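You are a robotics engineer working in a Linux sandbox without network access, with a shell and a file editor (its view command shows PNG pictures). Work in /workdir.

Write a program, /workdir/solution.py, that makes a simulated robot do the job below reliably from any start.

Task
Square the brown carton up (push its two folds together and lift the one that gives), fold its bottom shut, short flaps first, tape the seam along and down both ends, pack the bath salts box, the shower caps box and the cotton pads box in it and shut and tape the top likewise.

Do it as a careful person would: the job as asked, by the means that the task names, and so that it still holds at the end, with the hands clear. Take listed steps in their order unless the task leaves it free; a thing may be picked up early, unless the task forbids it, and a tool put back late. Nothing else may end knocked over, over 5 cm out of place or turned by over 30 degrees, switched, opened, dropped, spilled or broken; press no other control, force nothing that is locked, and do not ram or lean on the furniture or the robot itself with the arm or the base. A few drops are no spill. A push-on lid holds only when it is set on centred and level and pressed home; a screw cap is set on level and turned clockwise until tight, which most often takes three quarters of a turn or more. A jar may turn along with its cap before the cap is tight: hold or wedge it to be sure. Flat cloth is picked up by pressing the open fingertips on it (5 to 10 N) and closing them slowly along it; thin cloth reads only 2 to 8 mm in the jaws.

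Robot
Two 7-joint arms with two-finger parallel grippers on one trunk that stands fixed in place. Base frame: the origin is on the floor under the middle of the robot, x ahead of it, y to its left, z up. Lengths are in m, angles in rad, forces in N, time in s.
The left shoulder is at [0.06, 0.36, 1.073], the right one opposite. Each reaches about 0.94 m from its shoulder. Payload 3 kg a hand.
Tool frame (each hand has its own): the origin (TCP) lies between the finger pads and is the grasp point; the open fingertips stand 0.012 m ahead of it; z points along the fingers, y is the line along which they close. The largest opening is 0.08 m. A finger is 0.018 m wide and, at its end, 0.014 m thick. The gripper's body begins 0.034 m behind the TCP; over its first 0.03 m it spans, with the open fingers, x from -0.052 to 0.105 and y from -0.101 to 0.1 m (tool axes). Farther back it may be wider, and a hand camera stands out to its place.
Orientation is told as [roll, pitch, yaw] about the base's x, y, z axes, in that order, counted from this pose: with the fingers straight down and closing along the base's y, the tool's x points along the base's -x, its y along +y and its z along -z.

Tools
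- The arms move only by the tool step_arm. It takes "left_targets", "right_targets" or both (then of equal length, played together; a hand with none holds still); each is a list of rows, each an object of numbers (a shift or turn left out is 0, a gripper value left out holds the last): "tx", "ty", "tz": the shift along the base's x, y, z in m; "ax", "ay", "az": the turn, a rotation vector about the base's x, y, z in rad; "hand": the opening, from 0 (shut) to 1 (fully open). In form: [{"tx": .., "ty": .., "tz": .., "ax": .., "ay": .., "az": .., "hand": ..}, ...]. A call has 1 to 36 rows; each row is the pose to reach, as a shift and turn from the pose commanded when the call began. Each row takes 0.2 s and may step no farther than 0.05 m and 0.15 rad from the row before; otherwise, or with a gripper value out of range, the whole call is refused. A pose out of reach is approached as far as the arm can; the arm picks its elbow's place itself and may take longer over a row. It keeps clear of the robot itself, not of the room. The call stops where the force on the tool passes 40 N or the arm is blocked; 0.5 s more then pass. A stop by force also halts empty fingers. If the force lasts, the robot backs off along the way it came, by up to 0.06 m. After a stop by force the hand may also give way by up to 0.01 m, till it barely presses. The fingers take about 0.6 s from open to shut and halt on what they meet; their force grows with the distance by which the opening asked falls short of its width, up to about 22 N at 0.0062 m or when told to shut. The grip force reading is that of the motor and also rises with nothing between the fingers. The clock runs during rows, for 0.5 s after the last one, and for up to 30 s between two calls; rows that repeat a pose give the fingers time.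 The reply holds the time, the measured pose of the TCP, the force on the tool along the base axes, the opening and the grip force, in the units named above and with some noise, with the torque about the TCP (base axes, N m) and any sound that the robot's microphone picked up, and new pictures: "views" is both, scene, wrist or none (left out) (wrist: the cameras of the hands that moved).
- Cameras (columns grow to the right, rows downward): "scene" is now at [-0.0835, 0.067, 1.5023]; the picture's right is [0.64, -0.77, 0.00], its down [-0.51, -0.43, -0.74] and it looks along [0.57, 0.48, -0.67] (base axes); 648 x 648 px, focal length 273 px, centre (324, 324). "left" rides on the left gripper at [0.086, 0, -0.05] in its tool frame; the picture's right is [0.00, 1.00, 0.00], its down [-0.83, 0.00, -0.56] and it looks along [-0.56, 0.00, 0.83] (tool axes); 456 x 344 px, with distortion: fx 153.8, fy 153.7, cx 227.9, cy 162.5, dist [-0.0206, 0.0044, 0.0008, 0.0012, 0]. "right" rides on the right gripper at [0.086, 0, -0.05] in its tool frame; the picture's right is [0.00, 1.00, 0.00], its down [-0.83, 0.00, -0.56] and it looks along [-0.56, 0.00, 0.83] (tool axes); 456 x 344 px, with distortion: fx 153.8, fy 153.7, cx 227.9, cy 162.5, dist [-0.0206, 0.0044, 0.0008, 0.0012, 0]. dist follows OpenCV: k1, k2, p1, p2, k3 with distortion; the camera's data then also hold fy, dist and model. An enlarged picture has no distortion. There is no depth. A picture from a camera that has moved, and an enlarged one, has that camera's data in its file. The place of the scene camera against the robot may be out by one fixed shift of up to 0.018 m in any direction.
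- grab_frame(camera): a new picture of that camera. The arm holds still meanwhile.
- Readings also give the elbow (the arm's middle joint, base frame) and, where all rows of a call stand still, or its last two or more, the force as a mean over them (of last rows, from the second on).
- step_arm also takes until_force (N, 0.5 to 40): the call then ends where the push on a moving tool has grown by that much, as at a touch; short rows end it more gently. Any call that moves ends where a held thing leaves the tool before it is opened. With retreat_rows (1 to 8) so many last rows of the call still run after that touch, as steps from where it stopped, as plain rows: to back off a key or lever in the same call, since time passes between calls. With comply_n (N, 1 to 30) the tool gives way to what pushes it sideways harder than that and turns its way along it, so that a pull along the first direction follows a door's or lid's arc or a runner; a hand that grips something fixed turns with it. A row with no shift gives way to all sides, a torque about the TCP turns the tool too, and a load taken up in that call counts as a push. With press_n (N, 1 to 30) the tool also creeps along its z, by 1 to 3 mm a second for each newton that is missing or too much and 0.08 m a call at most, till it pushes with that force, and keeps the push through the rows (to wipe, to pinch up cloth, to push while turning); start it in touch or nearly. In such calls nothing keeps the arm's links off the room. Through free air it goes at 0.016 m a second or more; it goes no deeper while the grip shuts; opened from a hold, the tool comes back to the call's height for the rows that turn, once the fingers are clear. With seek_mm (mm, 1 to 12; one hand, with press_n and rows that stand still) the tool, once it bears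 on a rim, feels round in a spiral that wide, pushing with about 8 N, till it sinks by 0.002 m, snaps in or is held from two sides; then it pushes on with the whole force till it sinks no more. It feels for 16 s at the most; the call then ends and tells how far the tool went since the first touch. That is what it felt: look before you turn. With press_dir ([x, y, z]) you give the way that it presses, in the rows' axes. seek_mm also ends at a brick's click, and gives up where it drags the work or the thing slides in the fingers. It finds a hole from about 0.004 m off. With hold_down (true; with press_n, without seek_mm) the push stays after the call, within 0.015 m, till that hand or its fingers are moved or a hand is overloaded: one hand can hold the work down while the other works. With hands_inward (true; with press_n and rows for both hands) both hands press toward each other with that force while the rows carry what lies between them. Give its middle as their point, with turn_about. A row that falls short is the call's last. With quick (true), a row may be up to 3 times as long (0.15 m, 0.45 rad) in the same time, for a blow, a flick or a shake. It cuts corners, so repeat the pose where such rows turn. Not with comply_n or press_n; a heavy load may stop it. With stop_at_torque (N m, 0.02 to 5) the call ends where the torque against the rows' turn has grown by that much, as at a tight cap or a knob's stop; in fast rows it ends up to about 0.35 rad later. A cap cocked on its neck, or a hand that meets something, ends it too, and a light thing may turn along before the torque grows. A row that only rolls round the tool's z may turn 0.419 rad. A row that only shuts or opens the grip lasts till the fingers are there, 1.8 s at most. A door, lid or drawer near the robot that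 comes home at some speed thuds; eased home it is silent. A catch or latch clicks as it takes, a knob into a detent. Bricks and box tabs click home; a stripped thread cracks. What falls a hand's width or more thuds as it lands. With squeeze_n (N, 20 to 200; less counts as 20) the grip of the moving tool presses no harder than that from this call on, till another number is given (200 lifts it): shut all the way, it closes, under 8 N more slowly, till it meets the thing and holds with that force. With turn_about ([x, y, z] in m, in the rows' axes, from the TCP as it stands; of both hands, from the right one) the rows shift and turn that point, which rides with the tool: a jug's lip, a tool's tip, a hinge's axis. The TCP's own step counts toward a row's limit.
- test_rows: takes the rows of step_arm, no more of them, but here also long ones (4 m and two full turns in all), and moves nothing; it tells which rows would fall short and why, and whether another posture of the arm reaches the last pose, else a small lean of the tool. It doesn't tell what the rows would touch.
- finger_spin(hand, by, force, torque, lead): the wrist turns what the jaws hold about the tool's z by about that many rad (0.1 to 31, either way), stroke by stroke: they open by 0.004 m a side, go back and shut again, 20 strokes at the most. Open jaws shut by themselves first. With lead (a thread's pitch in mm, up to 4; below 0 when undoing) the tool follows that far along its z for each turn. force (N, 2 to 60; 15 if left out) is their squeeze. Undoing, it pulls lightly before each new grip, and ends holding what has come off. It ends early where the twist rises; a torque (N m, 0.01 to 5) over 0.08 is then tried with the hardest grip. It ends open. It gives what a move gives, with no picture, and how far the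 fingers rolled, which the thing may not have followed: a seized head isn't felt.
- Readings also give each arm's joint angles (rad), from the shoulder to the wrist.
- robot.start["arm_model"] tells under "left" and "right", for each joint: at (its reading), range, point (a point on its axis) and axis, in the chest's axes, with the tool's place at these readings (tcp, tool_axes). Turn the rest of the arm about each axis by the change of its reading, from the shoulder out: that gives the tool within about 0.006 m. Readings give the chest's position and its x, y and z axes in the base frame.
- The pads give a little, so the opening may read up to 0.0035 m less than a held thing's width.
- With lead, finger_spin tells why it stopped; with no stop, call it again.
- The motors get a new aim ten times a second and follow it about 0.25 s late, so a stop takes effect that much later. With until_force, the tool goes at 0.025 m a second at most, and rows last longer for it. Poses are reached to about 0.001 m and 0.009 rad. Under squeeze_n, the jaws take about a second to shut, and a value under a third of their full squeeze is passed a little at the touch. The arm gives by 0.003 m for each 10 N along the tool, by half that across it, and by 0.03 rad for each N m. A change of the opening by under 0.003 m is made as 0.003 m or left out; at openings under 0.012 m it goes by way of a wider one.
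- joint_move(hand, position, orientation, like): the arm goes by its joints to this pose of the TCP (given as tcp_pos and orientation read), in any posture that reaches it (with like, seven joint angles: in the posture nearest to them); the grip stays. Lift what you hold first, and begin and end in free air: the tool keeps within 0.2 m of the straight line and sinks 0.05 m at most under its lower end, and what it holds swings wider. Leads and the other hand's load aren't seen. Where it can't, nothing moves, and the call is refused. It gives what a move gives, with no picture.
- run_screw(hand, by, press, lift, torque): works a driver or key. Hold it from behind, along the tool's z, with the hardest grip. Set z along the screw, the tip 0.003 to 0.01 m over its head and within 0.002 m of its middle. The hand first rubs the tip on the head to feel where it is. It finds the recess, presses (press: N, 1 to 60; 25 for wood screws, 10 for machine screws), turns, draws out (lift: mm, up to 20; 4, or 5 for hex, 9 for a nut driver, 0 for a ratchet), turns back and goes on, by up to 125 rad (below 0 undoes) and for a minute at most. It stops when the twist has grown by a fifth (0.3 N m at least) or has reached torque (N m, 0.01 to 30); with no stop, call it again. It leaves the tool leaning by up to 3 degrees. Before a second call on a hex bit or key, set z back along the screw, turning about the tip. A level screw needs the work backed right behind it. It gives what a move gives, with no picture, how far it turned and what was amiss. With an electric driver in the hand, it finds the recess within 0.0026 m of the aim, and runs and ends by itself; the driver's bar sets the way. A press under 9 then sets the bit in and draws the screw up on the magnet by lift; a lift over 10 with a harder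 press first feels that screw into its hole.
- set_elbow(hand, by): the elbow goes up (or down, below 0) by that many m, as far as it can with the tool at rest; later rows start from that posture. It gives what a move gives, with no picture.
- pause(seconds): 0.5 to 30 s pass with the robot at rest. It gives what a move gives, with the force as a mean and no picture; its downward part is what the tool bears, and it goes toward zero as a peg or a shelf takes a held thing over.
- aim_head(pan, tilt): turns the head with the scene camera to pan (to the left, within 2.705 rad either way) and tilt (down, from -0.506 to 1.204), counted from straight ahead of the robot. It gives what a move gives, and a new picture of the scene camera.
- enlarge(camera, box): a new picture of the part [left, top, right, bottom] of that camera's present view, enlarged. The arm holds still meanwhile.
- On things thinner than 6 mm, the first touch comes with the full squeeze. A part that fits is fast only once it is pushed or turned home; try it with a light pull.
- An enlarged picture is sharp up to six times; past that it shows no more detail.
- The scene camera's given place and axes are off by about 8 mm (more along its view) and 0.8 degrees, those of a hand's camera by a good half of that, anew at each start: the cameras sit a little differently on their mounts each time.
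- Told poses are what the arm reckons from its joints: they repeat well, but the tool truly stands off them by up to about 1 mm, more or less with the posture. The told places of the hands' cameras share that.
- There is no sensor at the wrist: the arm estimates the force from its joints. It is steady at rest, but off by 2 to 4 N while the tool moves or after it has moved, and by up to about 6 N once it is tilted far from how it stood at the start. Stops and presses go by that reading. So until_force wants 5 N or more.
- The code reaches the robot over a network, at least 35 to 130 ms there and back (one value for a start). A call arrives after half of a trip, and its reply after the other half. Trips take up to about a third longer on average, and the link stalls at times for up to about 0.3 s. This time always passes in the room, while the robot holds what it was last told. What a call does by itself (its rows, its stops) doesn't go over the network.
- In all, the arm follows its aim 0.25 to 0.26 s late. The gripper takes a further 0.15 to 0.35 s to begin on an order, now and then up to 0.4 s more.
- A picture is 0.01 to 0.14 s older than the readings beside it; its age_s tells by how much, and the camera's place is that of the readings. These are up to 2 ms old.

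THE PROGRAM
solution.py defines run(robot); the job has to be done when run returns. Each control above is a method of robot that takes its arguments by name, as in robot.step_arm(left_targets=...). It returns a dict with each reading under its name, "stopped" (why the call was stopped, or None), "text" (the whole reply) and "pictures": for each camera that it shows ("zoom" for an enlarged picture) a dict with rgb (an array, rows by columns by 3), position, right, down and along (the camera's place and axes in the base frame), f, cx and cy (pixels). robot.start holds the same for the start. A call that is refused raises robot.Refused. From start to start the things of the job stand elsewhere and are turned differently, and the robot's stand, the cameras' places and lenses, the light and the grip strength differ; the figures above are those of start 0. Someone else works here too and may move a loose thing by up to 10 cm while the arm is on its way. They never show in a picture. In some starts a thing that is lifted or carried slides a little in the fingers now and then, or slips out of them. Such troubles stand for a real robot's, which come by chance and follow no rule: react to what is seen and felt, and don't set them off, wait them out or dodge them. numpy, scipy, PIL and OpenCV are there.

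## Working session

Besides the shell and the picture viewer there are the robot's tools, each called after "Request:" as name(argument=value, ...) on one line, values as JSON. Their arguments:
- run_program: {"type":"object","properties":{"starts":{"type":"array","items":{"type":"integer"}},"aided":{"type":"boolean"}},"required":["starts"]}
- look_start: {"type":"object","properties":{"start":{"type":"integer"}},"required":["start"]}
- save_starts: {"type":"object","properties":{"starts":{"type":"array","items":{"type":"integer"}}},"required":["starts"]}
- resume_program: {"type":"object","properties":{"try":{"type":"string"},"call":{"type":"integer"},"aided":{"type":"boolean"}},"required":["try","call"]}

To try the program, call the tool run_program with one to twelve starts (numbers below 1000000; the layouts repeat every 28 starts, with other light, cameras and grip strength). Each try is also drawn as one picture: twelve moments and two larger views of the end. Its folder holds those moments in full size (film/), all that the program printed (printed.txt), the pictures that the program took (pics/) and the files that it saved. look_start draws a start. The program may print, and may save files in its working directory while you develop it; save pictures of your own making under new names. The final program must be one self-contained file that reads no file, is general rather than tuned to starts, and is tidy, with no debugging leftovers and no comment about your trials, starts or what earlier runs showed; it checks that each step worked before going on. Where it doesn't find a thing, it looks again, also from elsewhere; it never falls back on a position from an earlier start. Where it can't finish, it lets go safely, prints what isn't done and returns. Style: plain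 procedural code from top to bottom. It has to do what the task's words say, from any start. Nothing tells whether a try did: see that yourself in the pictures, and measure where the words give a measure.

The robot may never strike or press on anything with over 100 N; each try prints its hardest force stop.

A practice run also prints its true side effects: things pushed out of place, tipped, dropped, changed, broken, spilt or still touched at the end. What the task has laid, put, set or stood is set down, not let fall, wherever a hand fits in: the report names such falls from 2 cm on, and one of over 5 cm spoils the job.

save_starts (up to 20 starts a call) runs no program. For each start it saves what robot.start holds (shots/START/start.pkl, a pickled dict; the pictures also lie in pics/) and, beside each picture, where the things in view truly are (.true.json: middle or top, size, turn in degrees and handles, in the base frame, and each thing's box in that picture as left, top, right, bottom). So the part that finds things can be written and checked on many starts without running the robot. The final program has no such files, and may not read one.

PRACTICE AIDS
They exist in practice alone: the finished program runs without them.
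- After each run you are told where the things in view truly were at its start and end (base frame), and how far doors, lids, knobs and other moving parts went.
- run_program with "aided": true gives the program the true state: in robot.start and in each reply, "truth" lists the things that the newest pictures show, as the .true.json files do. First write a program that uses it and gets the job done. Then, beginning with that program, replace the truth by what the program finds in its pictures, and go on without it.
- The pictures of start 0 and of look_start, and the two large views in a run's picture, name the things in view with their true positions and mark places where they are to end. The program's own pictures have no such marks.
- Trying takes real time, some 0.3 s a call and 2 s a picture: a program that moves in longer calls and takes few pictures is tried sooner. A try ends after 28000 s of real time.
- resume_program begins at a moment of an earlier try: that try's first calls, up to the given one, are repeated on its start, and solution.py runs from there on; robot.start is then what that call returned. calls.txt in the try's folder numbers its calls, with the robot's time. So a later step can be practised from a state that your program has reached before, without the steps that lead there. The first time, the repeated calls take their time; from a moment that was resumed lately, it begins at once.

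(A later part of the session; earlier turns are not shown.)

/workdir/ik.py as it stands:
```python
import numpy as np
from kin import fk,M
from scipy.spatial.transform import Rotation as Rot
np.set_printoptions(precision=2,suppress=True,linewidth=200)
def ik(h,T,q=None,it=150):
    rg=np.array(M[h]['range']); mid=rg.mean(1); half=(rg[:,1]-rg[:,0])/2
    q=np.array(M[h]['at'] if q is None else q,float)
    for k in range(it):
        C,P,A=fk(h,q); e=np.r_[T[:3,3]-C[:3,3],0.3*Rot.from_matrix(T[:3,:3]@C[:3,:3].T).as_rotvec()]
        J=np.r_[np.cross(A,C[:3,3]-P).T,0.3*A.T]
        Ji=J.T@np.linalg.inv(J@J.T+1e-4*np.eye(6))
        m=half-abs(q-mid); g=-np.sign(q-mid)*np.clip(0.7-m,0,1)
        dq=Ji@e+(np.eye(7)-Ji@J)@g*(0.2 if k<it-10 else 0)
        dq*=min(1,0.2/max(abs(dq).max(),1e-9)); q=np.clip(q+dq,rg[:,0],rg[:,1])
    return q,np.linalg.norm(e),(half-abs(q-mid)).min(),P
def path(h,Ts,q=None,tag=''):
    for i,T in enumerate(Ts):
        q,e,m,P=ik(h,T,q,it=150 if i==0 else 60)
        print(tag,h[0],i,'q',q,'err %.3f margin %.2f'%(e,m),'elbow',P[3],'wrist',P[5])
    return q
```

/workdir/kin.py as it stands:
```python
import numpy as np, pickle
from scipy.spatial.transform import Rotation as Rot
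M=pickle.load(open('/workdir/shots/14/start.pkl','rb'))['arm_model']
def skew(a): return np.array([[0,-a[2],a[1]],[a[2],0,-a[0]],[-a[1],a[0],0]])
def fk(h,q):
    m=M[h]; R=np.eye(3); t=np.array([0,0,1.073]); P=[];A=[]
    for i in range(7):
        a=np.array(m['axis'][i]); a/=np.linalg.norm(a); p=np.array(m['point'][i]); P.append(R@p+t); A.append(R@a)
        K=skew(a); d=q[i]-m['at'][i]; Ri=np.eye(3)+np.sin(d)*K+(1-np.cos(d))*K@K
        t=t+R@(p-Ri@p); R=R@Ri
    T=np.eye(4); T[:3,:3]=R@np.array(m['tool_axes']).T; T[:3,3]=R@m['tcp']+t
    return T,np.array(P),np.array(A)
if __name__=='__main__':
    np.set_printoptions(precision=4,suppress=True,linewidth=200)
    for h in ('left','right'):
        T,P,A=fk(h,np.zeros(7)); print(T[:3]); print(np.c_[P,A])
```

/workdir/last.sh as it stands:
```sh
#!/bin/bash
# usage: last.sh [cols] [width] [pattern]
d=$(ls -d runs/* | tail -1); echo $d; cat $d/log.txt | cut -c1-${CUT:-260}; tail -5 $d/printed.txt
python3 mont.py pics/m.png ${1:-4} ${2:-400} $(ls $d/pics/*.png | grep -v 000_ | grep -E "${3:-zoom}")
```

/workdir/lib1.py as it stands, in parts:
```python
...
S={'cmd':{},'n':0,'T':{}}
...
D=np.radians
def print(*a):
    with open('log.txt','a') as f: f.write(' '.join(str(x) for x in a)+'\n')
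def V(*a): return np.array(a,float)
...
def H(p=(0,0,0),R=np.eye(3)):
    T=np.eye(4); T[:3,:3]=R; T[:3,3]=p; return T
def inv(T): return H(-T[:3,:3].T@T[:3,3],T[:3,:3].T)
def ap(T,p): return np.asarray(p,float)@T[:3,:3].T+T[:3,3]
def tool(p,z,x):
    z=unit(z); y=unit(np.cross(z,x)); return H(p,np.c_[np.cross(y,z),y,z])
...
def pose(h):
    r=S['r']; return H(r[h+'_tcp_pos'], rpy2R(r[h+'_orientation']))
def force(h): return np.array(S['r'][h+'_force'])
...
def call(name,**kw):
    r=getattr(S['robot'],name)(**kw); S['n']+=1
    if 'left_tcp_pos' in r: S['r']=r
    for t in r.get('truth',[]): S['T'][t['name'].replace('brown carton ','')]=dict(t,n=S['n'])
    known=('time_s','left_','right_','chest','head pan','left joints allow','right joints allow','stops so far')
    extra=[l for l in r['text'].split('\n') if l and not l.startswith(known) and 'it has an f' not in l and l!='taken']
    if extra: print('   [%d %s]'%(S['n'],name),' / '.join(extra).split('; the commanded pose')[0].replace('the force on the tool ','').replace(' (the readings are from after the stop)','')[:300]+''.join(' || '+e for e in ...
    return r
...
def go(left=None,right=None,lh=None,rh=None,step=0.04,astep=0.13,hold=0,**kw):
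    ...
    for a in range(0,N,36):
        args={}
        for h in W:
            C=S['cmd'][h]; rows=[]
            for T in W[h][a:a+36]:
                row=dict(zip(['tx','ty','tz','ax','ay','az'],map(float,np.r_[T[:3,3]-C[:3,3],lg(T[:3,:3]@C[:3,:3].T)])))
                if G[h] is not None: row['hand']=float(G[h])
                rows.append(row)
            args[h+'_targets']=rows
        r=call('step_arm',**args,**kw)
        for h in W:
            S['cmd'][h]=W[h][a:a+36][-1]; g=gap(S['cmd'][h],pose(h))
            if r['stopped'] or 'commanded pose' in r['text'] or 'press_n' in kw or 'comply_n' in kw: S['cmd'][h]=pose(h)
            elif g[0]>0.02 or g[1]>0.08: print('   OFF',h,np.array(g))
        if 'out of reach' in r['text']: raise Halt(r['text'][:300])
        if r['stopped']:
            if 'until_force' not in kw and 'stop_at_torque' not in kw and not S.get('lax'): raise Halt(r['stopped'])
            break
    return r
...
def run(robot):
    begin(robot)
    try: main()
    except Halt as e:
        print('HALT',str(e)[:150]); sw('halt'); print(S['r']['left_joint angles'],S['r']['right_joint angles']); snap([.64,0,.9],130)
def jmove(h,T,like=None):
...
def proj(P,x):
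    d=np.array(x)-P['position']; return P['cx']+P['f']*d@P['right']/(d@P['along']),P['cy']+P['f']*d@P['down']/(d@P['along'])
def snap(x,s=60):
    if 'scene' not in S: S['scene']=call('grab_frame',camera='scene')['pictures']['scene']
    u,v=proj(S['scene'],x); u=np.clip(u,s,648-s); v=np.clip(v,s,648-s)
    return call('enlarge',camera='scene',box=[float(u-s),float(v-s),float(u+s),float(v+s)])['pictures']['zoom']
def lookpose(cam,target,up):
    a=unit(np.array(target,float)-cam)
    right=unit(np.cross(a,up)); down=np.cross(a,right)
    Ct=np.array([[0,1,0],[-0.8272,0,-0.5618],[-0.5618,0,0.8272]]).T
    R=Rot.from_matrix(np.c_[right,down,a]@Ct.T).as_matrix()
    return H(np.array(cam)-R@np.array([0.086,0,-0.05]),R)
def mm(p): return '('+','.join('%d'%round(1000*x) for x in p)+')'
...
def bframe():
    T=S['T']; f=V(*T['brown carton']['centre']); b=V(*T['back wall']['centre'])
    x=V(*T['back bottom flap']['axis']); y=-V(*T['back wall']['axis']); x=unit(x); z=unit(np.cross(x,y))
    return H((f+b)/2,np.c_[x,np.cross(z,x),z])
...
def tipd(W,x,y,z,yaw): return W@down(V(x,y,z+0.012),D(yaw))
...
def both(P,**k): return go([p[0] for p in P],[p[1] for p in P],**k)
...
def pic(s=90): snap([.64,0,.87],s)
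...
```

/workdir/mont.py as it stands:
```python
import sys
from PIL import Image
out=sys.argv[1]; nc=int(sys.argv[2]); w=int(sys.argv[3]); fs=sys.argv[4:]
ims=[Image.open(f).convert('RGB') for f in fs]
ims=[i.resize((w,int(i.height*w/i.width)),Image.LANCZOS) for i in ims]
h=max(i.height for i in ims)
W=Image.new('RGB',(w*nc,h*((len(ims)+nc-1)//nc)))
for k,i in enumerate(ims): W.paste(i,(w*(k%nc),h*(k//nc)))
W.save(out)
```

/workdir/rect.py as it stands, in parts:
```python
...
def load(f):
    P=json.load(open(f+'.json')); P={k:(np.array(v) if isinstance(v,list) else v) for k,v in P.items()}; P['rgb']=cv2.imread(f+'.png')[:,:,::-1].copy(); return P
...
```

View /workdir/pics/m.png

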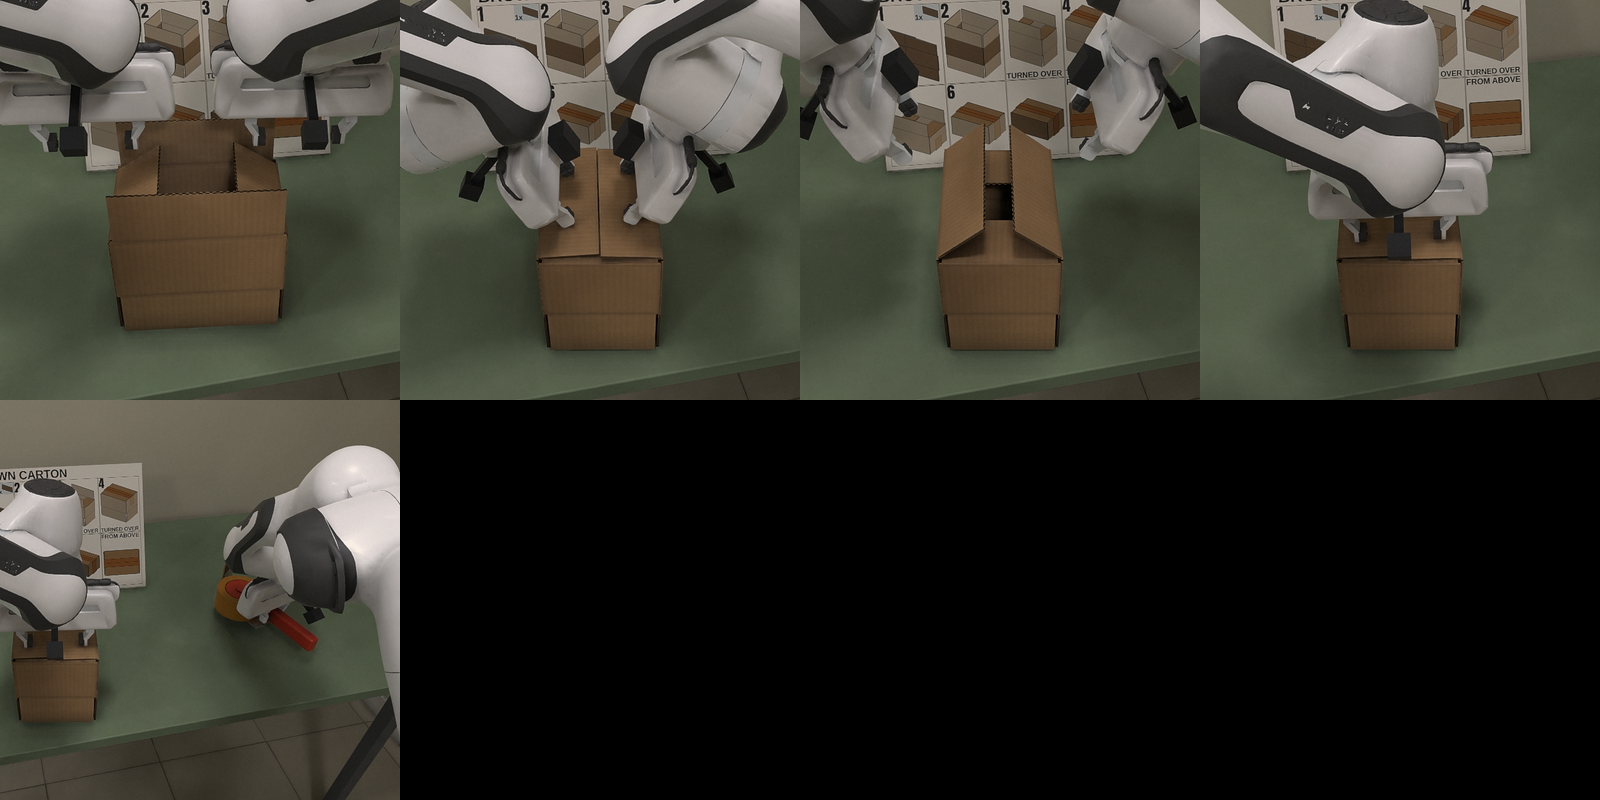

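```bash
cd /workdir && cp solution.py exp_close.py
cat >> lib1.py <<'E'
GRIP=tool([-.035,-.016,-.004],-Z,-X); ROLLER=V(.1435,-.0545,0)
def gunpose(W,x,z,phi,y=0):
    gx=-Z*np.cos(D(phi))+X*np.sin(D(phi)); gy=X*np.cos(D(phi))+Z*np.sin(D(phi))
    return W@H(V(x,y,z),np.c_[gx,gy,np.cross(gx,gy)])@H(-ROLLER)@GRIP
def tw(tag,W):
    G=pose('right')@inv(GRIP); g=S['T']['red tape gun']; B=inv(W)@bframe(); T=S['T']; r=S['r']
    print(S['n'],tag,'roller',mm(ap(inv(W)@G,ROLLER)),'f',mm(force('right')@W[:3,:3]/1000),'tq',r['right_wrist_torque'],'o%.1f'%(r['right_opening']*1000),'gun',mm(ap(inv(G),g['centre'])),mm(ap(inv(G),g.get('handles',[[0,0,0]])[0])),'' if g.get('n')==S['n'] else '?','B',mm(B[:3,3]),'y%d'%np.degrees(np.arctan2(B[1,0],B[0,0])),[int(T[n+' '+S.get('end','bottom')+' flap']['now']) for n in ('front','back')],'Lf',mm(force('left')/1000))
E
cat lib1.py > solution.py; cat >> solution.py <<'E'
def main():
    zt=.731; Ht=.169; pic(); W=H([.617,-.001,zt]); R=.0125; E=.109
    S['cmd']['left']=tipd(W,-.07,0,Ht-.007,0)
    go(tipd(W,-.07,0,Ht-.011,0))
    A=S['cmd']['right']; B=gunpose(W,E+.04,Ht-.045,0,-.2)
    go(None,[H(Z*.08)@A],step=.01)
    go(None,[B],step=.02,astep=.06); tw('up',W); snap([.7,-.2,.95],130)
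    go(None,gunpose(W,E+.025,Ht-.045,0),step=.02,hold=2); tw('behind',W); snap([.7,-.1,.95],130)
    for d in (.004,0,-.004,-.008):
        go(None,gunpose(W,E+R+d,Ht-.045,0),step=.004,hold=2); tw('in%d'%(d*1000),W)
    for z in (-.035,-.02,0):
        go(None,gunpose(W,E+R-.008,Ht+z,0),step=.005,hold=0); tw('z%d'%(z*1000),W)
    for a in (45,90):
        go(None,gunpose(W,E+(R-.008)*np.cos(D(a)),Ht+(R-.005)*np.sin(D(a)),0),step=.004); tw('a%d'%a,W)
    for x in (.095,.08,.065):
        go(None,gunpose(W,x,Ht+R-.006,0),step=.005); tw('x%d'%(x*1000),W)
    go([tipd(W,-.07,0,Ht+.03,0)],step=.01); tw('lift',W)
    go([tipd(W,-.07,.25,Ht+.06,0)]); tw('gone',W); pic(60)
    go(lookpose([.78,.17,.9],[.72,0,.88],Z),hold=2); call('grab_frame',camera='left')
    for t in S['r']['truth']:
        if 'carton' not in t['name'] : print(t)
E
```

```text
(no output)
```

Request:
resume_program(try="021_start14", call=96, aided=true)

```text
start 14: the program ran to its end; ended at 174 s after 6 calls; force stops 0; side effects: supply carton back bottom is still touched; supply carton front bottom is still touched; tape gun is still touched; picture: runs/022_start14/film.png
truly, at the start (base frame, m): brown carton middle [0.659, -0.011, 0.733], turned -91.0 degrees; bath salts box middle [0.495, 0.181, 0.756], turned -110.0 degrees; brown carton inside top [0.617, -0.01, 0.805], turned -91.0 degrees; shower caps box middle [0.786, 0.263, 0.747], turned 165.0 degrees; cotton pads box middle [0.651, 0.192, 0.758], turned 157.0 degrees; brown carton back bottom flap middle [0.574, -0.15, 0.742], turned to 0.0 degrees (shut 90.0, open 0.0); brown carton back wall middle [0.658, -0.151, 0.742], turned to 178.0 degrees (shut 90.0, open 0.0); brown carton back top flap middle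 [0.741, -0.152, 0.742], turned to 0.0 degrees (shut 90.0, open 0.0); brown carton front bottom flap middle [0.575, -0.01, 0.733], turned to 0.0 degrees (shut 90.0, open 0.0); brown carton left bottom flap middle [0.579, 0.025, 0.739], turned to 0.0 degrees (shut 90.0, open 0.0); brown carton left wall middle [0.659, 0.024, 0.739], turned to 2.0 degrees (shut 90.0, open 0.0); brown carton front top flap middle [0.743, -0.012, 0.733], turned to 0.0 degrees (shut 90.0, open 0.0); brown carton left top flap middle [0.739, 0.024, 0.739], turned to 0.0 degrees (shut 90.0, open 0.0); red tape gun middle [0.761, -0.449, 0.76], turned 25.0 degrees
truly, at the end (base frame, m): brown carton middle [0.614, -0.074, 0.85], turned 0.0 degrees; bath salts box middle [0.498, 0.521, 0.756], turned 180.0 degrees; brown carton inside top [0.614, -0.002, 0.892], turned 0.0 degrees; shower caps box middle [0.699, 0.52, 0.747], turned -180.0 degrees; cotton pads box middle [0.601, 0.52, 0.758], turned -180.0 degrees; brown carton left bottom flap middle [0.546, -0.003, 0.895], turned to 90.0 degrees (shut 90.0, open 0.0); red tape gun middle [0.798, -0.358, 0.922], turned -3.0 degrees; brown carton left wall middle [0.511, -0.001, 0.85], turned to 87.3 degrees (shut 90.0, open 0.0); brown carton front bottom flap middle [0.614, -0.038, 0.898], turned to 90.3 degrees (shut 90.0, open 0.0); brown carton back bottom flap middle [0.621, 0.034, 0.898], turned to 90.3 degrees (shut 90.0, open 0.0); brown carton back wall middle [0.621, 0.07, 0.85], turned to 92.7 degrees (shut 90.0, open 0.0); brown carton right bottom flap middle [0.689, -0.001, 0.895], turned to 90.0 degrees (shut 90.0, open 0.0); brown carton left top flap middle [0.511, -0.001, 0.77], turned to 0.0 degrees (shut 90.0, open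 0.0); brown carton front top flap middle [0.614, -0.073, 0.767], turned to 1.9 degrees (shut 90.0, open 0.0); brown carton back top flap middle [0.621, 0.07, 0.767], turned to 0.1 degrees (shut 90.0, open 0.0); brown carton right wall middle [0.725, -0.003, 0.85], turned to 87.3 degrees (shut 90.0, open 0.0)
truly, parts that move: brown carton back bottom flap turns from 90 (shut) to 0 (open) degrees: 0 at the start, -0.1 to 90.3 on the way, 90.3 at the end; brown carton back wall turns from 90 (shut) to 0 (open) degrees: 178 at the start, 91.1 to 178 on the way, 92.7 at the end; brown carton back top flap turns from 90 (shut) to 0 (open) degrees: 0 at the start, 0 to 0.9 on the way, 0.1 at the end; brown carton front bottom flap turns from 90 (shut) to 0 (open) degrees: 0 at the start, 0 to 90.3 on the way, 90.3 at the end; brown carton left bottom flap turns from 90 (shut) to 0 (open) degrees: 0 at the start, 0 to 148 on the way, 90 at the end; brown carton left wall turns from 90 (shut) to 0 (open) degrees: 2 at the start, 2 to 88.9 on the way, 87.3 at the end; brown carton front top flap turns from 90 (shut) to 0 (open) degrees: 0 at the start, 0 to 1.9 on the way, 1.9 at the end; brown carton left top flap turns from 90 (shut) to 0 (open) degrees: 0 at the start, 0 to 0 on the way, 0 at the end
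```

```bash
cd /workdir && ./last.sh 3 500 'zoom|left'
```

```text
runs/022_start14
   [5 step_arm] right hand out of reach, approached as far as the arm can: row 16 (row 16: the arm is stretched; short by 0.004 m and 0.035 rad)
   OFF right [0.172 1.206]
HALT time_s: 173.9
left_tcp_pos: [0.549, -0.003, 0.9126]
left_orientation: [0.0, -0.009, -0.012]
left_force: [-3.9, 1.2, 23.0]
left_wrist_torque: [-0.07, 0
5 halt B(617,-2,850) y0 t0|w92.7 b:90,90,90,90 t:0,-,1,0|L(549,-3,913) f(-4,1,23) o78 R(760,-369,931) f(4,0,-5) o21
[0.164, 0.426, 0.499, 1.986, -0.288, 0.791, 0.819] [-0.096, 1.232, -0.229, 0.482, 0.667, 1.977, 0.042]
```

View /workdir/pics/m.png

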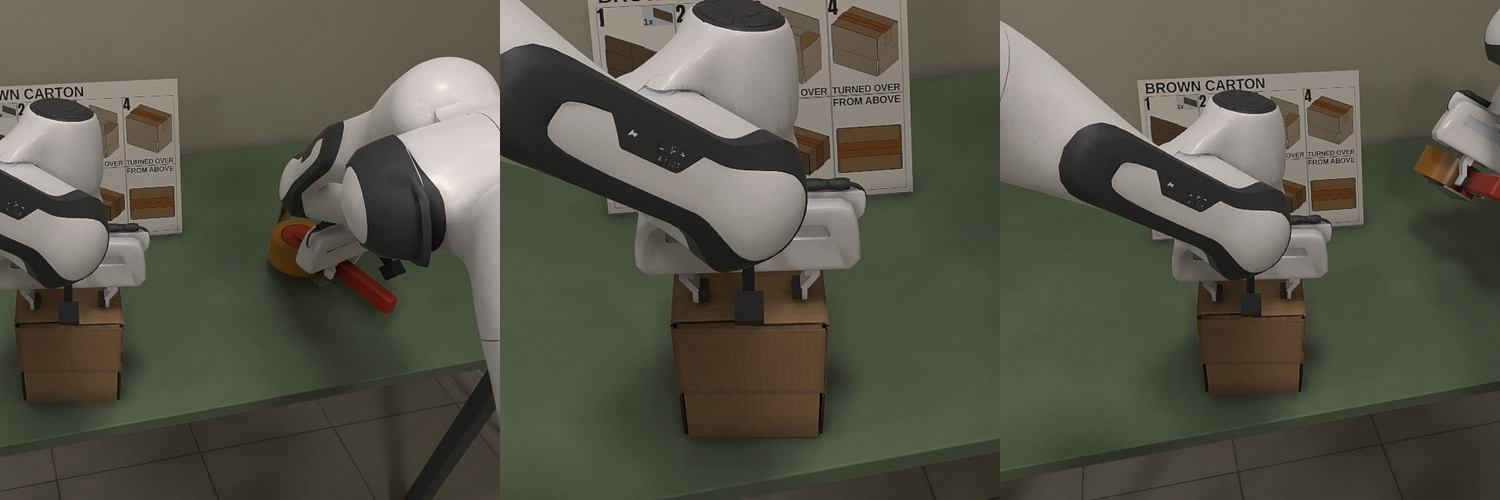

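```bash
cd /workdir && sed -i "s/raise Halt(r\['text'\]\[:300\])/raise Halt('reach')/" lib1.py solution.py && python3 - <<'E'
s=open('solution.py').read()
s=s.replace("    go(None,[B],step=.02,astep=.06)","    go(None,[H([-.1,.03,.1])@A,H([-.15,-.05,0])@B,B],step=.02,astep=.06)")
open('solution.py','w').write(s)
E
```

```text
(no output)
```

Request:
resume_program(try="021_start14", call=96, aided=true)

```text
start 14: the program ran to its end; ended at 207 s after 26 calls; force stops 0; side effects: tape gun is still touched; picture: runs/023_start14/film.png
truly, at the start (base frame, m): brown carton middle [0.659, -0.011, 0.733], turned -91.0 degrees; bath salts box middle [0.495, 0.181, 0.756], turned -110.0 degrees; brown carton inside top [0.617, -0.01, 0.805], turned -91.0 degrees; shower caps box middle [0.786, 0.263, 0.747], turned 165.0 degrees; cotton pads box middle [0.651, 0.192, 0.758], turned 157.0 degrees; brown carton back bottom flap middle [0.574, -0.15, 0.742], turned to 0.0 degrees (shut 90.0, open 0.0); brown carton back wall middle [0.658, -0.151, 0.742], turned to 178.0 degrees (shut 90.0, open 0.0); brown carton back top flap middle [0.741, -0.152, 0.742], turned to 0.0 degrees (shut 90.0, open 0.0); brown carton front bottom flap middle [0.575, -0.01, 0.733], turned to 0.0 degrees (shut 90.0, open 0.0); brown carton left bottom flap middle [0.579, 0.025, 0.739], turned to 0.0 degrees (shut 90.0, open 0.0); brown carton left wall middle [0.659, 0.024, 0.739], turned to 2.0 degrees (shut 90.0, open 0.0); brown carton front top flap middle [0.743, -0.012, 0.733], turned to 0.0 degrees (shut 90.0, open 0.0); brown carton left top flap middle [0.739, 0.024, 0.739], turned to 0.0 degrees (shut 90.0, open 0.0); red tape gun middle [0.761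, -0.449, 0.76], turned 25.0 degrees
truly, at the end (base frame, m): brown carton middle [0.544, -0.002, 0.85], turned -8.0 degrees; bath salts box middle [0.498, 0.521, 0.756], turned 180.0 degrees; brown carton inside top [0.553, 0.069, 0.892], turned -8.0 degrees; shower caps box middle [0.699, 0.52, 0.747], turned -180.0 degrees; cotton pads box middle [0.601, 0.52, 0.758], turned -180.0 degrees; red tape gun middle [0.738, 0.0, 1.043], turned 89.0 degrees; brown carton right wall middle [0.663, 0.054, 0.85], turned to 87.2 degrees (shut 90.0, open 0.0); brown carton right bottom flap middle [0.627, 0.061, 0.895], turned to 89.3 degrees (shut 90.0, open 0.0); brown carton right top flap middle [0.663, 0.054, 0.77], turned to -0.0 degrees (shut 90.0, open 0.0); brown carton back wall middle [0.57, 0.139, 0.85], turned to 92.8 degrees (shut 90.0, open 0.0); brown carton back bottom flap middle [0.566, 0.111, 0.92], turned to 53.0 degrees (shut 90.0, open 0.0); brown carton back top flap middle [0.57, 0.139, 0.767], turned to 0.8 degrees (shut 90.0, open 0.0); brown carton front bottom flap middle [0.547, 0.026, 0.92], turned to 53.2 degrees (shut 90.0, open 0.0); brown carton left bottom flap middle [0.486, 0.077, 0.895], turned to 89.3 degrees (shut 90.0, open 0.0); brown carton front top flap middle [0.544, -0.002, 0.767], turned to 0.5 degrees (shut 90.0, open 0.0); brown carton left wall middle [0.451, 0.084, 0.85], turned to 87.2 degrees (shut 90.0, open 0.0)
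truly, parts that move: brown carton back bottom flap turns from 90 (shut) to 0 (open) degrees: 0 at the start, 0 to 90.3 on the way, 53 at the end; brown carton back wall turns from 90 (shut) to 0 (open) degrees: 178 at the start, 92.7 to 178 on the way, 92.8 at the end; brown carton back top flap turns from 90 (shut) to 0 (open) degrees: 0 at the start, 0 to 0.9 on the way, 0.8 at the end; brown carton front bottom flap turns from 90 (shut) to 0 (open) degrees: 0 at the start, 0 to 90.3 on the way, 53.2 at the end; brown carton left bottom flap turns from 90 (shut) to 0 (open) degrees: 0 at the start, 0 to 90 on the way, 89.3 at the end; brown carton left wall turns from 90 (shut) to 0 (open) degrees: 2 at the start, 2 to 87.3 on the way, 87.2 at the end; brown carton front top flap turns from 90 (shut) to 0 (open) degrees: 0 at the start, 0 to 1.8 on the way, 0.5 at the end; brown carton left top flap turns from 90 (shut) to 0 (open) degrees: 0 at the start, 0 to 0 on the way, 0 at the end
```

```bash
cd /workdir && ./last.sh 3 500 'zoom|left'
```

```text
runs/023_start14
6 up roller (150,-200,124) f (4,-4,-5) tq [0.03, -0.13, 0.53] o21.8 gun (2,1,1) (-91,-16,1)  B (0,-1,119) y0 [90, 90] Lf (-3,1,24)
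8 behind roller (134,0,124) f (4,-3,-6) tq [0.23, -0.05, 0.55] o21.8 gun (2,2,0) (-91,-16,0)  B (0,-1,119) y0 [90, 90] Lf (-3,1,24)
10 in4 roller (126,0,124) f (4,-3,-6) tq [0.34, -0.08, 0.55] o21.8 gun (2,2,0) (-91,-16,0)  B (0,-1,119) y0 [90, 90] Lf (-3,1,24)
11 in0 roller (121,0,124) f (4,-3,-6) tq [0.23, -0.02, 0.56] o21.8 gun (2,1,0) (-92,-16,0)  B (0,-1,119) y0 [90, 90] Lf (-3,1,24)
12 in-4 roller (118,0,124) f (5,-1,-5) tq [0.11, -0.06, 0.67] o21.8 gun (2,2,0) (-92,-16,0)  B (0,-1,119) y0 [90, 90] Lf (-3,1,24)
13 in-8 roller (116,0,124) f (7,-4,-4) tq [-0.01, -0.4, 0.53] o21.8 gun (1,1,0) (-92,-16,0)  B (0,-1,119) y0 [90, 90] Lf (-4,1,24)
14 z-35 roller (117,-1,133) f (8,-2,-6) tq [0.17, -0.31, 0.53] o21.8 gun (2,2,-1) (-92,-16,1)  B (0,-1,119) y0 [90, 90] Lf (-3,1,24)
15 z-20 roller (117,-1,149) f (7,-3,-6) tq [0.17, -0.34, 0.49] o21.8 gun (2,2,0) (-91,-16,0)  B (0,-1,119) y0 [90, 90] Lf (-3,1,23)
16 z0 roller (115,0,170) f (6,-3,-6) tq [0.35, -0.17, 0.51] o21.8 gun (2,1,0) (-92,-16,0)  B (0,-1,119) y0 [90, 90] Lf (-3,1,24)
17 a45 roller (112,0,174) f (4,-2,-6) tq [0.19, -0.04, 0.61] o21.8 gun (1,1,0) (-92,-16,0)  B (0,-1,119) y0 [90, 90] Lf (-3,1,24)
18 a90 roller (109,0,177) f (5,-3,-7) tq [0.44, -0.02, 0.73] o21.8 gun (2,2,0) (-92,-16,0)  B (0,-1,119) y0 [90, 90] Lf (-3,1,23)
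   [19 step_arm] heard: rip
19 x95 roller (102,0,178) f (10,-2,0) tq [0.36, -0.78, 0.61] o22.6 gun (1,3,-1) (-91,-18,0)  B (0,-1,119) y0 [90, 90] Lf (-3,1,23)
20 x80 roller (87,-1,176) f (10,-2,-3) tq [0.34, -0.84, 0.53] o24.6 gun (1,6,0) (-89,-23,1)  B (0,-1,119) y0 [90, 90] Lf (-4,1,24)
21 x65 roller (73,-1,177) f (9,-4,-2) tq [0.33, -0.84, 0.41] o26.1 gun (-1,9,0) (-88,-27,0)  B (0,-1,119) y0 [90, 90] Lf (-3,1,24)
   [22 step_arm] heard: rip
22 lift roller (65,0,175) f (4,-3,-5) tq [0.13, 0.01, 0.54] o21.8 gun (6,1,-1) (-87,-16,1)  B (-63,1,119) y1 [53, 53] Lf (0,-1,-1)
23 gone roller (65,0,175) f (4,-3,-5) tq [0.18, 0.02, 0.57] o21.8 gun (7,1,-1) (-86,-16,1)  B (-63,84,119) y-1 [53, 53] Lf (-2,-1,0)
   [25 step_arm] left hand out of reach, approached as far as the arm can: row 15 (row 15: the arm is stretched; short by 0.009 m and 0.07 rad)
   OFF left [0.057 0.445]
HALT reach
25 halt B(557,68,850) y-8 t0|w92.8 b:89,89,53,53 t:0,0,0,0?|L(711,122,871) f(-2,2,1) o80 R(721,3,1085) f(4,-2,-6) o21
[-0.173, 1.655, 0.787, 0.492, 0.656, 1.941, 0.951] [0.363, 0.604, -0.134, 1.578, 1.777, 1.405, 0.956]
```

View /workdir/pics/m.png

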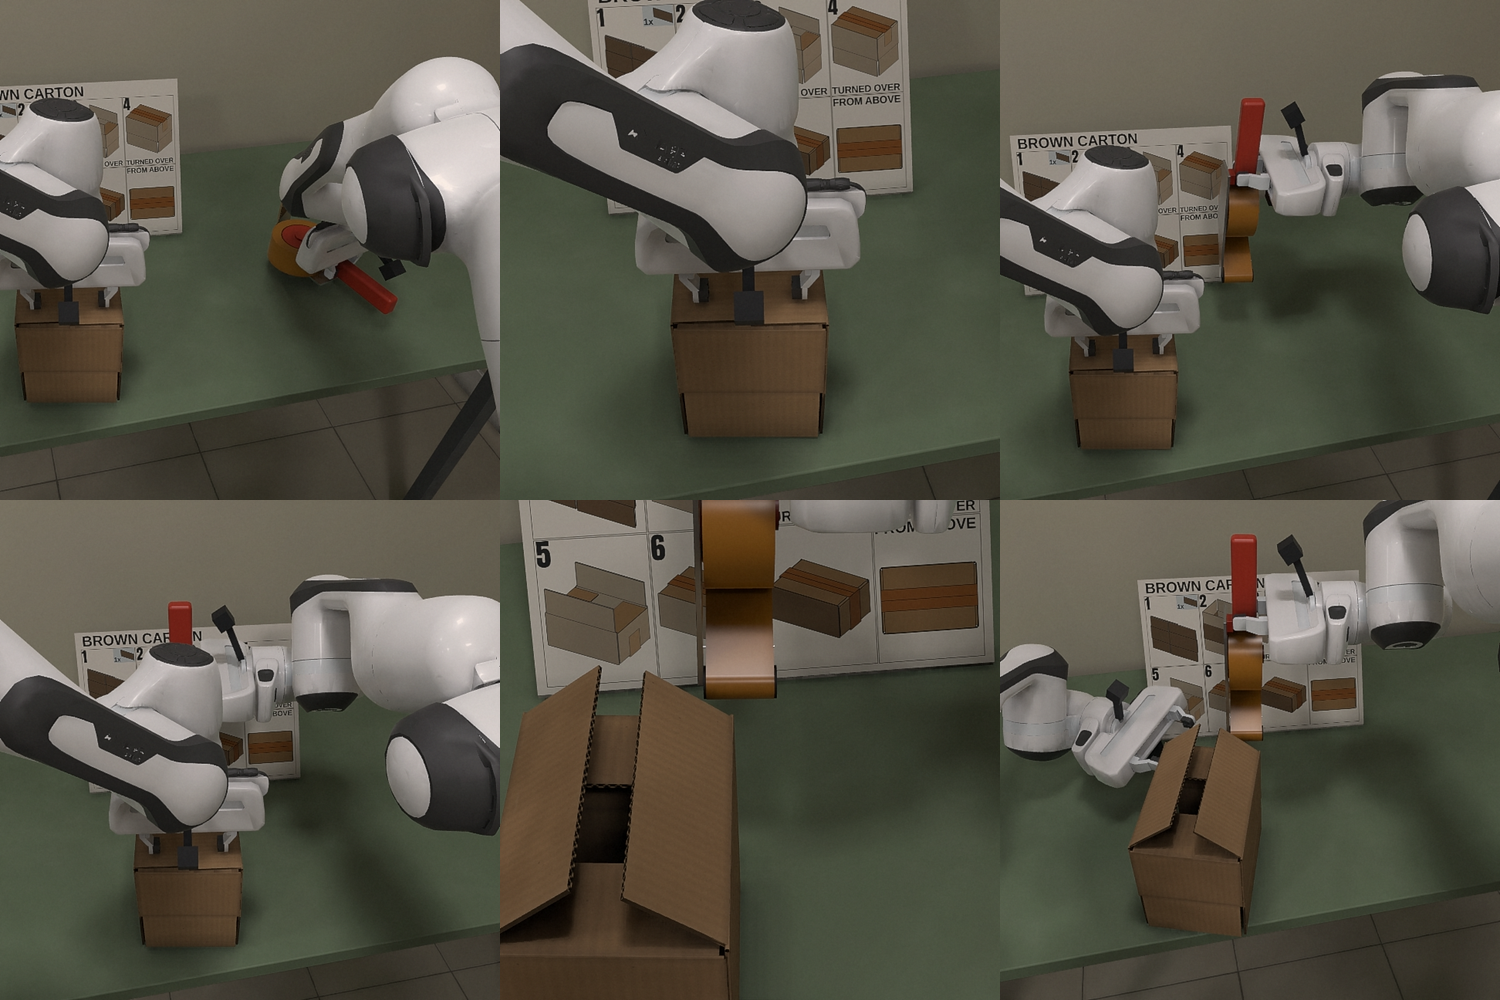

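```bash
cd /workdir && cp solution.py exp_tape1.py
cat lib1.py > solution.py; cat >> solution.py <<'E'
def main():
    zt=.731; Ht=.169; W=H([.617,-.001,zt]); R=.0125; E=.109
    go(tipd(W,-.07,0,Ht+.08,0),step=.02)
    W=H([.64,-.3,zt]); phi=-10
    go(lookpose([.68,-.1,1.02],[.68,-.3,.74],Y),gunpose(W,.06,.12,phi))
    def look(x):
        p=ap(W,[x+.02,0,.02]); snap(p,28)
        P=call('grab_frame',camera='left')['pictures']['left']; u,v=proj(P,p); call('enlarge',camera='left',box=[float(u-50),float(v-40),float(u+50),float(v+40)])
    go(None,gunpose(W,.06,.03,phi),step=.02,hold=2); pic(); tw('over',W); look(.06)
    for d in (.003,0,-.003):
        go(None,gunpose(W,.06,R+d,phi),step=.004,hold=2); tw('in%d'%(d*1000),W)
    for x in (.05,.04,.02,0,-.02,-.04):
        go(None,gunpose(W,x,R-.003,phi),step=.005,hold=2); tw('x%d'%(x*1000),W)
        if x in (.02,-.04): look(x)
    go(None,gunpose(W,-.06,R+.02,phi),step=.005,hold=2); tw('air',W)
    go(None,gunpose(W,-.09,R+.02,phi),step=.005,hold=2); tw('air',W); look(-.07)
    for phi in (20,40,50,60,70):
        go(None,gunpose(W,-.09,R+.02+max(0,phi-45)*.002,phi),step=.01,hold=2); tw('phi%d'%phi,W)
    look(-.07)
E
```

```text
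(no output)
```

Request:
resume_program(try="023_start14", call=103, aided=true)

```text
start 14: the program ran to its end; ended at 187 s after 4 calls; force stops 0; side effects: tape gun is still touched; picture: runs/024_start14/film.png
truly, at the start (base frame, m): brown carton middle [0.659, -0.011, 0.733], turned -91.0 degrees; bath salts box middle [0.495, 0.181, 0.756], turned -110.0 degrees; brown carton inside top [0.617, -0.01, 0.805], turned -91.0 degrees; shower caps box middle [0.786, 0.263, 0.747], turned 165.0 degrees; cotton pads box middle [0.651, 0.192, 0.758], turned 157.0 degrees; brown carton back bottom flap middle [0.574, -0.15, 0.742], turned to 0.0 degrees (shut 90.0, open 0.0); brown carton back wall middle [0.658, -0.151, 0.742], turned to 178.0 degrees (shut 90.0, open 0.0); brown carton back top flap middle [0.741, -0.152, 0.742], turned to 0.0 degrees (shut 90.0, open 0.0); brown carton front bottom flap middle [0.575, -0.01, 0.733], turned to 0.0 degrees (shut 90.0, open 0.0); brown carton left bottom flap middle [0.579, 0.025, 0.739], turned to 0.0 degrees (shut 90.0, open 0.0); brown carton left wall middle [0.659, 0.024, 0.739], turned to 2.0 degrees (shut 90.0, open 0.0); brown carton front top flap middle [0.743, -0.012, 0.733], turned to 0.0 degrees (shut 90.0, open 0.0); brown carton left top flap middle [0.739, 0.024, 0.739], turned to 0.0 degrees (shut 90.0, open 0.0); red tape gun middle [0.761, -0.449, 0.76], turned 25.0 degrees
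truly, at the end (base frame, m): brown carton middle [0.613, -0.071, 0.85], turned 0.0 degrees; brown carton inside top [0.614, 0.0, 0.892], turned 0.0 degrees; shower caps box middle [0.699, 0.52, 0.747], turned -180.0 degrees; red tape gun middle [0.783, -0.292, 0.982], turned 178.0 degrees; brown carton front bottom flap middle [0.614, -0.043, 0.92], turned to 53.2 degrees (shut 90.0, open 0.0); brown carton right bottom flap middle [0.688, 0.002, 0.895], turned to 89.5 degrees (shut 90.0, open 0.0); brown carton right wall middle [0.724, 0.0, 0.85], turned to 87.2 degrees (shut 90.0, open 0.0); brown carton left bottom flap middle [0.546, -0.001, 0.895], turned to 89.6 degrees (shut 90.0, open 0.0); brown carton back bottom flap middle [0.621, 0.044, 0.92], turned to 53.2 degrees (shut 90.0, open 0.0); brown carton front top flap middle [0.613, -0.071, 0.767], turned to 0.2 degrees (shut 90.0, open 0.0); brown carton left wall middle [0.51, 0.001, 0.85], turned to 87.2 degrees (shut 90.0, open 0.0); brown carton right top flap middle [0.724, 0.0, 0.77], turned to -0.0 degrees (shut 90.0, open 0.0); brown carton back wall middle [0.621, 0.072, 0.85], turned to 92.8 degrees (shut 90.0, open 0.0); brown carton left top flap middle [0.51, 0.001, 0.77], turned to 0.0 degrees (shut 90.0, open 0.0); brown carton back top flap middle [0.621, 0.071, 0.767], turned to 1.7 degrees (shut 90.0, open 0.0); leaflet middle [0.995, -0.017, 0.864], turned -86.0 degrees
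truly, parts that move: brown carton back bottom flap turns from 90 (shut) to 0 (open) degrees: 0 at the start, 0 to 90.3 on the way, 53.2 at the end; brown carton back wall turns from 90 (shut) to 0 (open) degrees: 178 at the start, 92.7 to 178 on the way, 92.8 at the end; brown carton back top flap turns from 90 (shut) to 0 (open) degrees: 0 at the start, 0 to 1.7 on the way, 1.7 at the end; brown carton front bottom flap turns from 90 (shut) to 0 (open) degrees: 0 at the start, 0 to 90.3 on the way, 53.2 at the end; brown carton left bottom flap turns from 90 (shut) to 0 (open) degrees: 0 at the start, 0 to 90 on the way, 89.6 at the end; brown carton left wall turns from 90 (shut) to 0 (open) degrees: 2 at the start, 2 to 87.3 on the way, 87.2 at the end; brown carton front top flap turns from 90 (shut) to 0 (open) degrees: 0 at the start, 0 to 1.8 on the way, 0.2 at the end; brown carton left top flap turns from 90 (shut) to 0 (open) degrees: 0 at the start, 0 to 0 on the way, 0 at the end
```

```bash
cd /workdir && ./last.sh 4 420 'zoom'
```

```text
runs/024_start14
   [2 step_arm] left hand out of reach, approached as far as the arm can: row 12 (row 12: the arm is stretched; short by 0.005 m and 0.035 rad)
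   OFF left [0.027 0.154]
HALT reach
2 halt B(617,1,850) y0 t0|w92.8 b:89,89,53,53 t:0,-,0,1|L(666,-167,962) f(-1,0,0) o80 R(772,-289,1020) f(4,-2,-7) o21
[0.574, 1.229, 0.553, 0.447, -0.51, 1.518, -0.614] [-0.031, 0.864, -0.269, 1.328, 1.62, 1.859, 1.119]
```

View /workdir/pics/m.png

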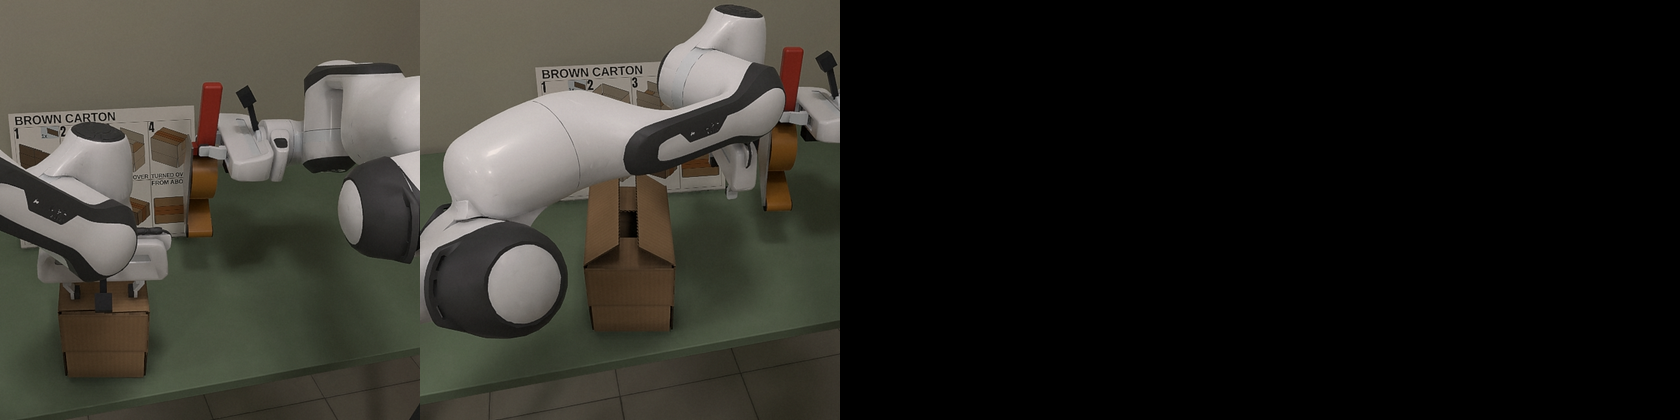

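```bash
cd /workdir && python3 - <<'E'
s=open('lib1.py').read()
s=s.replace("    if 'left_tcp_pos' in r: S['r']=r\n","    if 'left_tcp_pos' in r: S['r']=r\n    import pickle\n    with open('replies.pkl','ab') as f: pickle.dump({**{k:v for k,v in S['r'].items() if k!='pictures'},'truth':list({**S['T'],**{t['name'].replace('brown carton ',''):t for t in r.get('truth',[])}}.values())},f)\n")
open('lib1.py','w').write(s)
E
cat > dry.py <<'E'
# usage: dry.py try call  -- runs solution.py against a kinematic mock
import sys,os,pickle,numpy as np,importlib.util
sys.path.insert(0,'/workdir')
from ik import ik; from kin import fk
from scipy.spatial.transform import Rotation as Rot
R0=np.diag([-1.,1,-1])
def replies(t):
    L=[]
    with open(f'/workdir/runs/{t}/replies.pkl','rb') as f:
        try:
            while 1: L.append(pickle.load(f))
        except EOFError: pass
    return L
class Mock:
    class Refused(Exception): pass
    def __init__(s,r):
        s.r=r; s.q={h:np.array(r[h+'_joint angles']) for h in ('left','right')}; s.T={h:fk(h,s.q[h])[0] for h in s.q}; s.n=0
        s.start=s.rep()
    def rep(s):
        r=dict(s.r,stopped=None,text=''); s.n+=1
        P=dict(position=np.array([0,0,1.5]),right=np.array([0,-1.,0]),down=np.array([-.7,0,-.7]),along=np.array([.7,0,-.7]),f=273,cx=324,cy=324,rgb=np.zeros((648,648,3),np.uint8))
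        r['pictures']={k:P for k in ('scene','left','right','zoom')}
        for h in s.q: r[h+'_tcp_pos']=list(s.T[h][:3,3]); r[h+'_orientation']=list(Rot.from_matrix(s.T[h][:3,:3]@R0).as_euler('xyz')); r[h+'_joint angles']=list(s.q[h])
        return r
    def step_arm(s,**k):
        for h in s.q:
            C=s.T[h].copy(); worst=None
            for i,w in enumerate(k.get(h+'_targets',[])):
                T=np.eye(4); T[:3,3]=C[:3,3]+[w.get(a,0) for a in ('tx','ty','tz')]; T[:3,:3]=Rot.from_rotvec([w.get(a,0) for a in ('ax','ay','az')]).as_matrix()@C[:3,:3]
                s.q[h],e,m,P=ik(h,T,s.q[h],it=14); s.T[h]=T; m=min(m,s.q[h][3]-.5)-e*10
                if worst is None or m<worst[0]: worst=(m,i,s.q[h],T[:3,3])
            if worst and worst[0]<.3: print('call',s.n,h,'margin %.2f row'%worst[0],*worst[1:])
        return s.rep()
    def __getattr__(s,n): return lambda **k: s.rep()
if __name__=='__main__':
    if len(sys.argv)>2:
        L=replies(sys.argv[1]); n=len(open(f'/workdir/runs/{sys.argv[1]}/calls.txt').read().strip().split('\n')); last=int(open(f'/workdir/runs/{sys.argv[1]}/calls.txt').read().strip().split('\n')[-1].split()[0])
        r=L[int(sys.argv[2])-last-1]
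    else:
        import json
        r=pickle.load(open('/workdir/shots/14/start.pkl','rb')); r['truth']=json.load(open('/workdir/shots/14/pics/000_scene.true.json'))['things']
    os.chdir('/tmp'); sp=importlib.util.spec_from_file_location('s','/workdir/solution.py'); m=importlib.util.module_from_spec(sp); sp.loader.exec_module(m)
    M=Mock(r); m.run(M); print('dry ok',M.n,'calls')
E
sed -n '/^def main/,$p' solution.py > /tmp/main.py
python3 - <<'E'
s=open('/tmp/main.py').read()
s=s.replace("    go(tipd(W,-.07,0,Ht+.08,0),step=.02)\n","    go([tipd(W,-.07,0,Ht+.05,0),tipd(W,0,0,Ht+.05,0),tipd(W,0,0,Ht+.025,0),tipd(W,0,.3,Ht+.025,0),tipd(W,0,.3,Ht+.1,0)],step=.02)\n")
s=s.replace("[.64,-.3,zt]","[.64,-.13,zt]").replace("lookpose([.68,-.1,1.02],[.68,-.3,.74],Y)","lookpose([.68,.08,.95],[.68,-.13,.74],Z)")
open('/workdir/solution.py','w').write(open('/workdir/lib1.py').read()+s)
E
python3 dry.py
```

```text
dry ok 38 calls
```

Request:
resume_program(try="023_start14", call=103, aided=true)

```text
start 14: the program ran to its end; ended at 191 s after 4 calls; force stops 1, the hardest at 44 N; side effects: supply carton front bottom is still touched; tape gun is still touched; supply carton back bottom is still touched; picture: runs/025_start14/film.png
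truly, at the start (base frame, m): brown carton middle [0.659, -0.011, 0.733], turned -91.0 degrees; bath salts box middle [0.495, 0.181, 0.756], turned -110.0 degrees; brown carton inside top [0.617, -0.01, 0.805], turned -91.0 degrees; shower caps box middle [0.786, 0.263, 0.747], turned 165.0 degrees; cotton pads box middle [0.651, 0.192, 0.758], turned 157.0 degrees; brown carton back bottom flap middle [0.574, -0.15, 0.742], turned to 0.0 degrees (shut 90.0, open 0.0); brown carton back wall middle [0.658, -0.151, 0.742], turned to 178.0 degrees (shut 90.0, open 0.0); brown carton back top flap middle [0.741, -0.152, 0.742], turned to 0.0 degrees (shut 90.0, open 0.0); brown carton front bottom flap middle [0.575, -0.01, 0.733], turned to 0.0 degrees (shut 90.0, open 0.0); brown carton left bottom flap middle [0.579, 0.025, 0.739], turned to 0.0 degrees (shut 90.0, open 0.0); brown carton left wall middle [0.659, 0.024, 0.739], turned to 2.0 degrees (shut 90.0, open 0.0); brown carton front top flap middle [0.743, -0.012, 0.733], turned to 0.0 degrees (shut 90.0, open 0.0); brown carton left top flap middle [0.739, 0.024, 0.739], turned to 0.0 degrees (shut 90.0, open 0.0); red tape gun middle [0.761, -0.449, 0.76], turned 25.0 degrees
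truly, at the end (base frame, m): brown carton middle [0.616, 0.155, 0.847], turned 3.0 degrees; bath salts box middle [0.498, 0.521, 0.756], turned 180.0 degrees; brown carton inside top [0.612, 0.224, 0.893], turned 3.0 degrees; shower caps box middle [0.699, 0.52, 0.747], turned -180.0 degrees; cotton pads box middle [0.601, 0.52, 0.758], turned -180.0 degrees; brown carton front bottom flap middle [0.614, 0.188, 0.899], turned to 86.1 degrees (shut 90.0, open 0.0); red tape gun middle [0.796, -0.158, 0.987], turned 176.0 degrees; brown carton right bottom flap middle [0.686, 0.23, 0.895], turned to 89.3 degrees (shut 90.0, open 0.0); brown carton back bottom flap middle [0.616, 0.261, 0.908], turned to 78.5 degrees (shut 90.0, open 0.0); brown carton right wall middle [0.721, 0.233, 0.851], turned to 87.7 degrees (shut 90.0, open 0.0); brown carton left bottom flap middle [0.544, 0.219, 0.895], turned to 89.6 degrees (shut 90.0, open 0.0); brown carton front top flap middle [0.615, 0.169, 0.765], turned to 16.2 degrees (shut 90.0, open 0.0); brown carton back wall middle [0.614, 0.298, 0.854], turned to 92.3 degrees (shut 90.0, open 0.0); brown carton left wall middle [0.508, 0.221, 0.851], turned to 87.7 degrees (shut 90.0, open 0.0); brown carton right top flap middle [0.721, 0.237, 0.771], turned to -0.1 degrees (shut 90.0, open 0.0); brown carton back top flap middle [0.613, 0.304, 0.771], turned to -1.1 degrees (shut 90.0, open 0.0)
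truly, parts that move: brown carton back bottom flap turns from 90 (shut) to 0 (open) degrees: 0 at the start, 0 to 90.3 on the way, 78.5 at the end; brown carton back wall turns from 90 (shut) to 0 (open) degrees: 178 at the start, 92.3 to 178 on the way, 92.3 at the end; brown carton back top flap turns from 90 (shut) to 0 (open) degrees: 0 at the start, -1.1 to 1.9 on the way, -1.1 at the end; brown carton front bottom flap turns from 90 (shut) to 0 (open) degrees: 0 at the start, 0 to 90.3 on the way, 86.1 at the end; brown carton left bottom flap turns from 90 (shut) to 0 (open) degrees: 0 at the start, 0 to 90 on the way, 89.6 at the end; brown carton left wall turns from 90 (shut) to 0 (open) degrees: 2 at the start, 2 to 87.7 on the way, 87.7 at the end; brown carton front top flap turns from 90 (shut) to 0 (open) degrees: 0 at the start, 0 to 16.2 on the way, 16.2 at the end; brown carton left top flap turns from 90 (shut) to 0 (open) degrees: 0 at the start, 0 to 0 on the way, 0 at the end
```

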